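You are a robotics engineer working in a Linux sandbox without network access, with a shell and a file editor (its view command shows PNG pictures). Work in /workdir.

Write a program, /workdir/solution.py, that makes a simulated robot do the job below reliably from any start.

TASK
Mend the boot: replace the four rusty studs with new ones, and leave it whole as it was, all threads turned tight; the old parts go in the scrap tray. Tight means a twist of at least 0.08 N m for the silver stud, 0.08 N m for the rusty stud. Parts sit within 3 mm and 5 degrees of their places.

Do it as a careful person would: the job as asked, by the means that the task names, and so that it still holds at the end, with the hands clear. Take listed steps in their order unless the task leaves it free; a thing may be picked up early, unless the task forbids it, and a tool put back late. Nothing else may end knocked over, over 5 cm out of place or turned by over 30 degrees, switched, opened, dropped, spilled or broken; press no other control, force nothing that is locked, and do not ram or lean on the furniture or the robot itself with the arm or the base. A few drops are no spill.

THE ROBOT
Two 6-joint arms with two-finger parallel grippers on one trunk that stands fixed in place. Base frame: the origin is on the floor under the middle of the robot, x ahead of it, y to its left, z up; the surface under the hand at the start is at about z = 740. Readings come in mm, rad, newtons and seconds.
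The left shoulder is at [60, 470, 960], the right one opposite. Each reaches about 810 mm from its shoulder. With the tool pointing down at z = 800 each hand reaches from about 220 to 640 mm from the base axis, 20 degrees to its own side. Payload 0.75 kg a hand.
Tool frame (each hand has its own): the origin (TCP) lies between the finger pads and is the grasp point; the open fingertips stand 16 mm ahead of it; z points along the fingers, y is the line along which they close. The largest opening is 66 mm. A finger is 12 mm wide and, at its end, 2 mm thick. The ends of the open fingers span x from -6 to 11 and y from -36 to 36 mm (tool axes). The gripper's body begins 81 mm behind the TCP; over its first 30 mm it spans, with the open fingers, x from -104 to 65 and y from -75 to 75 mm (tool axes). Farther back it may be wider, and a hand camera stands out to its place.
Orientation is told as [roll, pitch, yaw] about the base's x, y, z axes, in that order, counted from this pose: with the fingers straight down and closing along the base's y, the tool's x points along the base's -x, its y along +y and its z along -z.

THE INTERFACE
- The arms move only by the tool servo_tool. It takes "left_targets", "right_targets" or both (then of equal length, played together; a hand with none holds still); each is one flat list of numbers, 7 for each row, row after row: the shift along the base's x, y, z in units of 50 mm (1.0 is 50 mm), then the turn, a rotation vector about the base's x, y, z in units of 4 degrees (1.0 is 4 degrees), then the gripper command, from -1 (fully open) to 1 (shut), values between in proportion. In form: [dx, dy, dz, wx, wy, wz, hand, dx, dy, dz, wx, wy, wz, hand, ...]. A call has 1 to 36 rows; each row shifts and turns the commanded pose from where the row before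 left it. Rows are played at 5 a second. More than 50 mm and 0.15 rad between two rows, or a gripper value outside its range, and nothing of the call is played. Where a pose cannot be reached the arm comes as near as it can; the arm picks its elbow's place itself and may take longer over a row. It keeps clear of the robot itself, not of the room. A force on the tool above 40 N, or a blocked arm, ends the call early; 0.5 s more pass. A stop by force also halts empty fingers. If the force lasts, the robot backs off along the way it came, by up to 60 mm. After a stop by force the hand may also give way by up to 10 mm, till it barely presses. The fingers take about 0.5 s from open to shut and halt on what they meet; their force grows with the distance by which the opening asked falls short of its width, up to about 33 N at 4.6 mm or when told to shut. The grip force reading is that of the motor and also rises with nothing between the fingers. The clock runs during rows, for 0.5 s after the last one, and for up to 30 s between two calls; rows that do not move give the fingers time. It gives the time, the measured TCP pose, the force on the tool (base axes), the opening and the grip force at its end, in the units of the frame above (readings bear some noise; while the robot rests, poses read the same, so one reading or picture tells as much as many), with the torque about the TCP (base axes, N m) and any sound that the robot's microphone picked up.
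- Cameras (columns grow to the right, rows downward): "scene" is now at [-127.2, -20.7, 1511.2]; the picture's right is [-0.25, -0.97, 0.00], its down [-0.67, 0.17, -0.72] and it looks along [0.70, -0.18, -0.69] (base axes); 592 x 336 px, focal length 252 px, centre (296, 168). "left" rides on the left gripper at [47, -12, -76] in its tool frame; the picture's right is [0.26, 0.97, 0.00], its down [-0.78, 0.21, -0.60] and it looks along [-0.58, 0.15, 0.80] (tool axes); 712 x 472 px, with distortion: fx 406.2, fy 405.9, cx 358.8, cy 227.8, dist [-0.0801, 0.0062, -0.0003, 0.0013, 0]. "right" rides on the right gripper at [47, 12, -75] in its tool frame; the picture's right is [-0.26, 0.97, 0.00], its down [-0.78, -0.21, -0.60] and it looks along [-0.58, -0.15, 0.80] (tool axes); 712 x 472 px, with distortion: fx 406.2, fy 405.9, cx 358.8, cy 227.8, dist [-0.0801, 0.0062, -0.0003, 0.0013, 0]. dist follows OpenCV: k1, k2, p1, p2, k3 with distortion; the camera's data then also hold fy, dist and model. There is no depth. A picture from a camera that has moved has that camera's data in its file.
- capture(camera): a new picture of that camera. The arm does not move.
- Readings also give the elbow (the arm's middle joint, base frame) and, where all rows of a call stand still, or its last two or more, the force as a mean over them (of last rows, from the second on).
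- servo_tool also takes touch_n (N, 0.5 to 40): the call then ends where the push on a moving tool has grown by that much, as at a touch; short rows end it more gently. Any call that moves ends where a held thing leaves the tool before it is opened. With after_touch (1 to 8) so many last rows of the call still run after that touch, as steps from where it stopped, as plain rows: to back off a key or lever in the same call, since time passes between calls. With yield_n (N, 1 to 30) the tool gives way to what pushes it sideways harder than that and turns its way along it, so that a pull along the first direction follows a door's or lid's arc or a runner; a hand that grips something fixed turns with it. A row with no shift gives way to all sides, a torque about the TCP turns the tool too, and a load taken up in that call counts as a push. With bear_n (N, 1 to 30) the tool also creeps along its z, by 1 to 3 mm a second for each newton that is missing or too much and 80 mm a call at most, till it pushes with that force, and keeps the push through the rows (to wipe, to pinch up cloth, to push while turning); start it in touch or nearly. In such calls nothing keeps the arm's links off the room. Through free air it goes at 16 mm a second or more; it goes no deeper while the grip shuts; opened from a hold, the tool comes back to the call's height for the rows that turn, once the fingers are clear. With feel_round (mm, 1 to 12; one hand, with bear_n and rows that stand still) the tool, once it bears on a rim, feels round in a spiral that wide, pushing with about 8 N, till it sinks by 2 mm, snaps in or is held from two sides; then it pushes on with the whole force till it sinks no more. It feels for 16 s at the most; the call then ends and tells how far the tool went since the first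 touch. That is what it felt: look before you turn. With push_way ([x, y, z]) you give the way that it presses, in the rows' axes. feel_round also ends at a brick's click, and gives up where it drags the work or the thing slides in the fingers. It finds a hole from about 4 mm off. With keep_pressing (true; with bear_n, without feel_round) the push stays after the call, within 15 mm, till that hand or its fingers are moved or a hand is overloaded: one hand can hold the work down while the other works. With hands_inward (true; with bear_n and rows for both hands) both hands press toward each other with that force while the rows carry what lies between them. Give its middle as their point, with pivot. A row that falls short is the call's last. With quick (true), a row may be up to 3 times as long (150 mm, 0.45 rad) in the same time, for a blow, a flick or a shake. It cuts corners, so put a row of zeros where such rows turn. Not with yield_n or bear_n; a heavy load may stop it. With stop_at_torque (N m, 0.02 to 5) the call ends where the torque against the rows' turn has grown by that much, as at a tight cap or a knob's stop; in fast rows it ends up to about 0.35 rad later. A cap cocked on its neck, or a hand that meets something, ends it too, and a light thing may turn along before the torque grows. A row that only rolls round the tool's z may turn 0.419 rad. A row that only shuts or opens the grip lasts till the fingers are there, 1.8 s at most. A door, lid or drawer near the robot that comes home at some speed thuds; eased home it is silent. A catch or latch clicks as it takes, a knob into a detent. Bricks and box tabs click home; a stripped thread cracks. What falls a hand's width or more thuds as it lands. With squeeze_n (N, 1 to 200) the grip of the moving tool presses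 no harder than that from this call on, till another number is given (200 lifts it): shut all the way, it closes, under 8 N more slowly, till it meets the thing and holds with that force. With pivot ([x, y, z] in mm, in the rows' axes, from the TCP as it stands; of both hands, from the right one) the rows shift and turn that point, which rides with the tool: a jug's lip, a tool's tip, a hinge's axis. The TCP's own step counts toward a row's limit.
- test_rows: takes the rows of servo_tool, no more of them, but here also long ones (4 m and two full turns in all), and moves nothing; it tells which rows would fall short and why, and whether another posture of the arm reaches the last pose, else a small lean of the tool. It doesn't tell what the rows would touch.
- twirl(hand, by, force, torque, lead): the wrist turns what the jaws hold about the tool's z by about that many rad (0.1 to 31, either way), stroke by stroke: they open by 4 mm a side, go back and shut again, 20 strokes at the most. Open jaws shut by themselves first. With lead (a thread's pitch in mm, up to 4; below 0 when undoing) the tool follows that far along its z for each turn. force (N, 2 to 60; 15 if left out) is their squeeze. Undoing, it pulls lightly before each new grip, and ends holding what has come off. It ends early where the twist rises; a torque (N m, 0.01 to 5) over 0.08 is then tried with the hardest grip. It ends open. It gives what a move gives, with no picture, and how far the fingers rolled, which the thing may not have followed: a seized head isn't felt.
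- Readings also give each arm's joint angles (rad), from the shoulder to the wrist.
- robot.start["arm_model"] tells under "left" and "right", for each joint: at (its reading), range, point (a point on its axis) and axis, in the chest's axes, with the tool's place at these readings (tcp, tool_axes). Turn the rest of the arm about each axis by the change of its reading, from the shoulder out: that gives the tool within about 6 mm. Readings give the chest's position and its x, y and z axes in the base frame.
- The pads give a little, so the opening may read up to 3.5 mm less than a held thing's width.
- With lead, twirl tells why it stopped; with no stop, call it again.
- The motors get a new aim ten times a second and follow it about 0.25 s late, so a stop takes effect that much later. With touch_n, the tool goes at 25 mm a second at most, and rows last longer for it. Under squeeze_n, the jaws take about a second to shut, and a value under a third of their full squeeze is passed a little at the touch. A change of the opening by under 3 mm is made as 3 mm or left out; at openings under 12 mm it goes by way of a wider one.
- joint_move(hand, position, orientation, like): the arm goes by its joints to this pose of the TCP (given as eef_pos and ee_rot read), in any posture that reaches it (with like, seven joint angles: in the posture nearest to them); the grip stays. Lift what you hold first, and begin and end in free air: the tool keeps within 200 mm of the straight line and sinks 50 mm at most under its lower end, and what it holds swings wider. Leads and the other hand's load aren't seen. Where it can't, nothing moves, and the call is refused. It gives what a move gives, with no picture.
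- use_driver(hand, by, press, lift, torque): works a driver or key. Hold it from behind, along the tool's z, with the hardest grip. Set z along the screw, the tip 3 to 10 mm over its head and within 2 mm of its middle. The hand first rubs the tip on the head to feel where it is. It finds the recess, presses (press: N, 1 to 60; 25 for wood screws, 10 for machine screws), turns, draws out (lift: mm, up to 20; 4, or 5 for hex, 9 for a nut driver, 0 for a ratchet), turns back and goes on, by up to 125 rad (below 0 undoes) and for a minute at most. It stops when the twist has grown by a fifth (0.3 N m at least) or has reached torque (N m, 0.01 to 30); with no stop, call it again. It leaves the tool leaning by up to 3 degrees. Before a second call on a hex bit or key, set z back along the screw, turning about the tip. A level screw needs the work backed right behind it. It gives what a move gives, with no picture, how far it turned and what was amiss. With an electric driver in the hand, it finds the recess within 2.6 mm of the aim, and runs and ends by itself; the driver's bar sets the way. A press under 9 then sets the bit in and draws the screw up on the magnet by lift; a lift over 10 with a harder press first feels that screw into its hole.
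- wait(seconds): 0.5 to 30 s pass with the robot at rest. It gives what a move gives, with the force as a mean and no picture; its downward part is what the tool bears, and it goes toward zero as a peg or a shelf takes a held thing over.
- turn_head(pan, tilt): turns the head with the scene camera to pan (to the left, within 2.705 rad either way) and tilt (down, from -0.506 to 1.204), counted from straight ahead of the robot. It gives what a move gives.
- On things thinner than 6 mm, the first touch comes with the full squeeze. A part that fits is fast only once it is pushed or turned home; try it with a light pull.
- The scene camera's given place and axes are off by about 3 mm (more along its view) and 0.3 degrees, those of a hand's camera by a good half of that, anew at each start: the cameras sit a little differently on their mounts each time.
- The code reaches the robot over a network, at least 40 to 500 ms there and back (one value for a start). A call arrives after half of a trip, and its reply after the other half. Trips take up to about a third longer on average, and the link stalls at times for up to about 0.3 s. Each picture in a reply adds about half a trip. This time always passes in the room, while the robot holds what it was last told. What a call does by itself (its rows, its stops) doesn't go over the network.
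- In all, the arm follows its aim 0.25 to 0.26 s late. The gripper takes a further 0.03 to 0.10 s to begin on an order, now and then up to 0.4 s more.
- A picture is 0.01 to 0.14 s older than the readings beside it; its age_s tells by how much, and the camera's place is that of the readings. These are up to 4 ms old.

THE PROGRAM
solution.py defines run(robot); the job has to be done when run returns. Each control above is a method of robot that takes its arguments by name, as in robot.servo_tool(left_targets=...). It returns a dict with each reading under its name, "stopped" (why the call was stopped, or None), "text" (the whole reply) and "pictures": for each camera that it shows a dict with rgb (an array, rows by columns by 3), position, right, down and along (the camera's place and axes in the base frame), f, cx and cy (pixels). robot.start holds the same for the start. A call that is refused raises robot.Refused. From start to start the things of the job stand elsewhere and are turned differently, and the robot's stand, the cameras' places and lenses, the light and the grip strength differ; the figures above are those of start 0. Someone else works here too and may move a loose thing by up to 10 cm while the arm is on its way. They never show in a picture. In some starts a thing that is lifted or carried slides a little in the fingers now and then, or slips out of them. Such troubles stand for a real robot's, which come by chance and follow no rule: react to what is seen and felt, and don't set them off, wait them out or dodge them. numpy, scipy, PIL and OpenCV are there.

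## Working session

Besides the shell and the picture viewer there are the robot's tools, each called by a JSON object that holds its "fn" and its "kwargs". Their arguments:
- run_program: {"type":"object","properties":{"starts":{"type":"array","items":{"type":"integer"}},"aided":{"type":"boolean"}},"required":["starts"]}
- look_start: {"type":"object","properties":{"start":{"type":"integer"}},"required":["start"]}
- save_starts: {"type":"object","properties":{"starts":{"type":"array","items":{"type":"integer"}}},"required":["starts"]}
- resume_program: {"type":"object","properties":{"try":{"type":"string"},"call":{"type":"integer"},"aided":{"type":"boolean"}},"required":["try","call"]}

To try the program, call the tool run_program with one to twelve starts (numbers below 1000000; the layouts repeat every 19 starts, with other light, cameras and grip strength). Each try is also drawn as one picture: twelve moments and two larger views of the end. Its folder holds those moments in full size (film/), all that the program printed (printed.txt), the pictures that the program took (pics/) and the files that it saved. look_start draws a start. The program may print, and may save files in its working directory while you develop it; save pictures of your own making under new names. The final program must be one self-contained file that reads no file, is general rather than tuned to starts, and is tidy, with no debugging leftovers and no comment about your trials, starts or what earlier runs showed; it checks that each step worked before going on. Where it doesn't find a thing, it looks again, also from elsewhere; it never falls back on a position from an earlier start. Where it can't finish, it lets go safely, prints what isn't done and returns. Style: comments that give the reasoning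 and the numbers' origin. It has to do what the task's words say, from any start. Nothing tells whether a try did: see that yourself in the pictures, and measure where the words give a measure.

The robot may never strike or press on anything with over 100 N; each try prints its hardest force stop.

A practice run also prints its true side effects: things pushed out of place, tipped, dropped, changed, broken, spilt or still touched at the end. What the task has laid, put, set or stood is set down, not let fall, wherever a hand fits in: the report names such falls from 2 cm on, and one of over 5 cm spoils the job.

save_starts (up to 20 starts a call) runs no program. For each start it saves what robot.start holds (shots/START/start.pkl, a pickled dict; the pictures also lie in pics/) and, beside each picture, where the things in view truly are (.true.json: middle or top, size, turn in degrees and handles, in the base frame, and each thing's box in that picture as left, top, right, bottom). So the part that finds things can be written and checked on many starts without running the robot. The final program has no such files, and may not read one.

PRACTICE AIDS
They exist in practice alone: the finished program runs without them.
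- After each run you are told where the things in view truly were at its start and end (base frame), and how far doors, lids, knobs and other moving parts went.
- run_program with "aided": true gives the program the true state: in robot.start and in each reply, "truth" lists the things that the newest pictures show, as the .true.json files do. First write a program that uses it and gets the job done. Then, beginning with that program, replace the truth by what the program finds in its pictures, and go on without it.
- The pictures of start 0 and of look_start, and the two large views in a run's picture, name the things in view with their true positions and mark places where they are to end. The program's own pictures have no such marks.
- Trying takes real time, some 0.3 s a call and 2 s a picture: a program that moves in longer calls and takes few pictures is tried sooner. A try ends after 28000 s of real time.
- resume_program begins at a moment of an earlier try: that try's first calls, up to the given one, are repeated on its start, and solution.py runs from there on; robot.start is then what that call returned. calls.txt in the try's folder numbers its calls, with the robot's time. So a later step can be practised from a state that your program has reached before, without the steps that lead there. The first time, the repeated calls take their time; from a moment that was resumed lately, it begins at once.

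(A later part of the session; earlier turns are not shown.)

View /workdir/v/a.png

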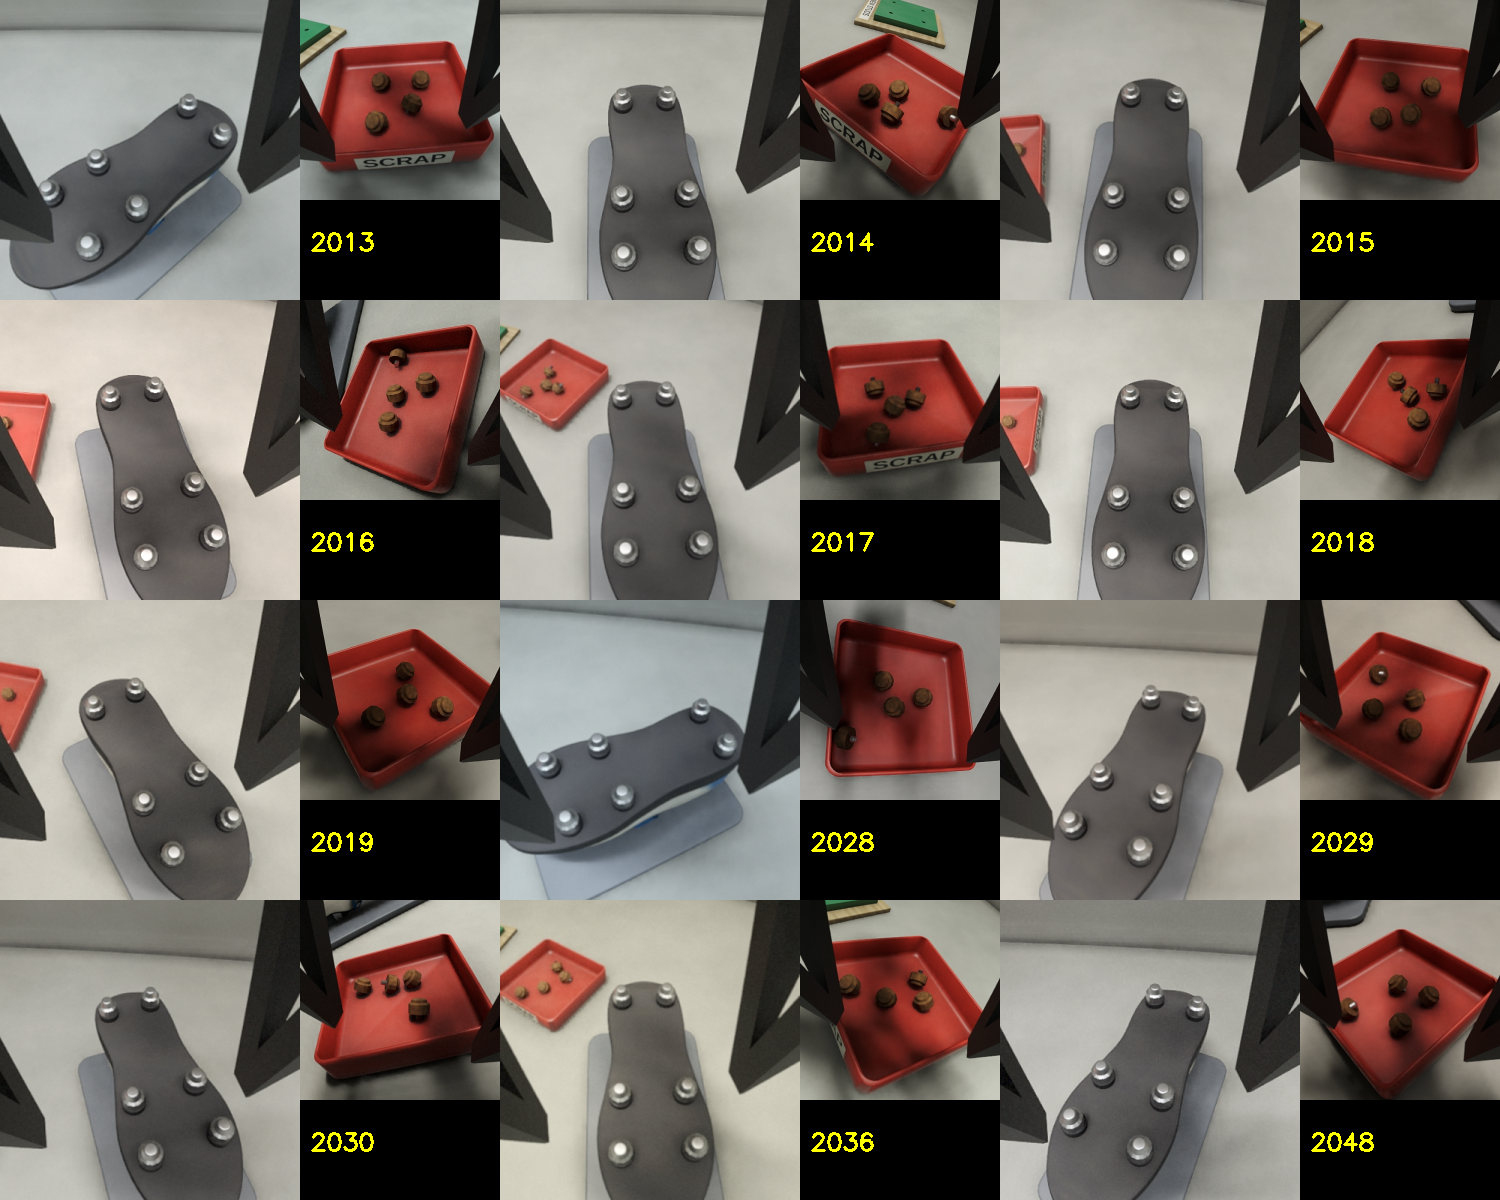

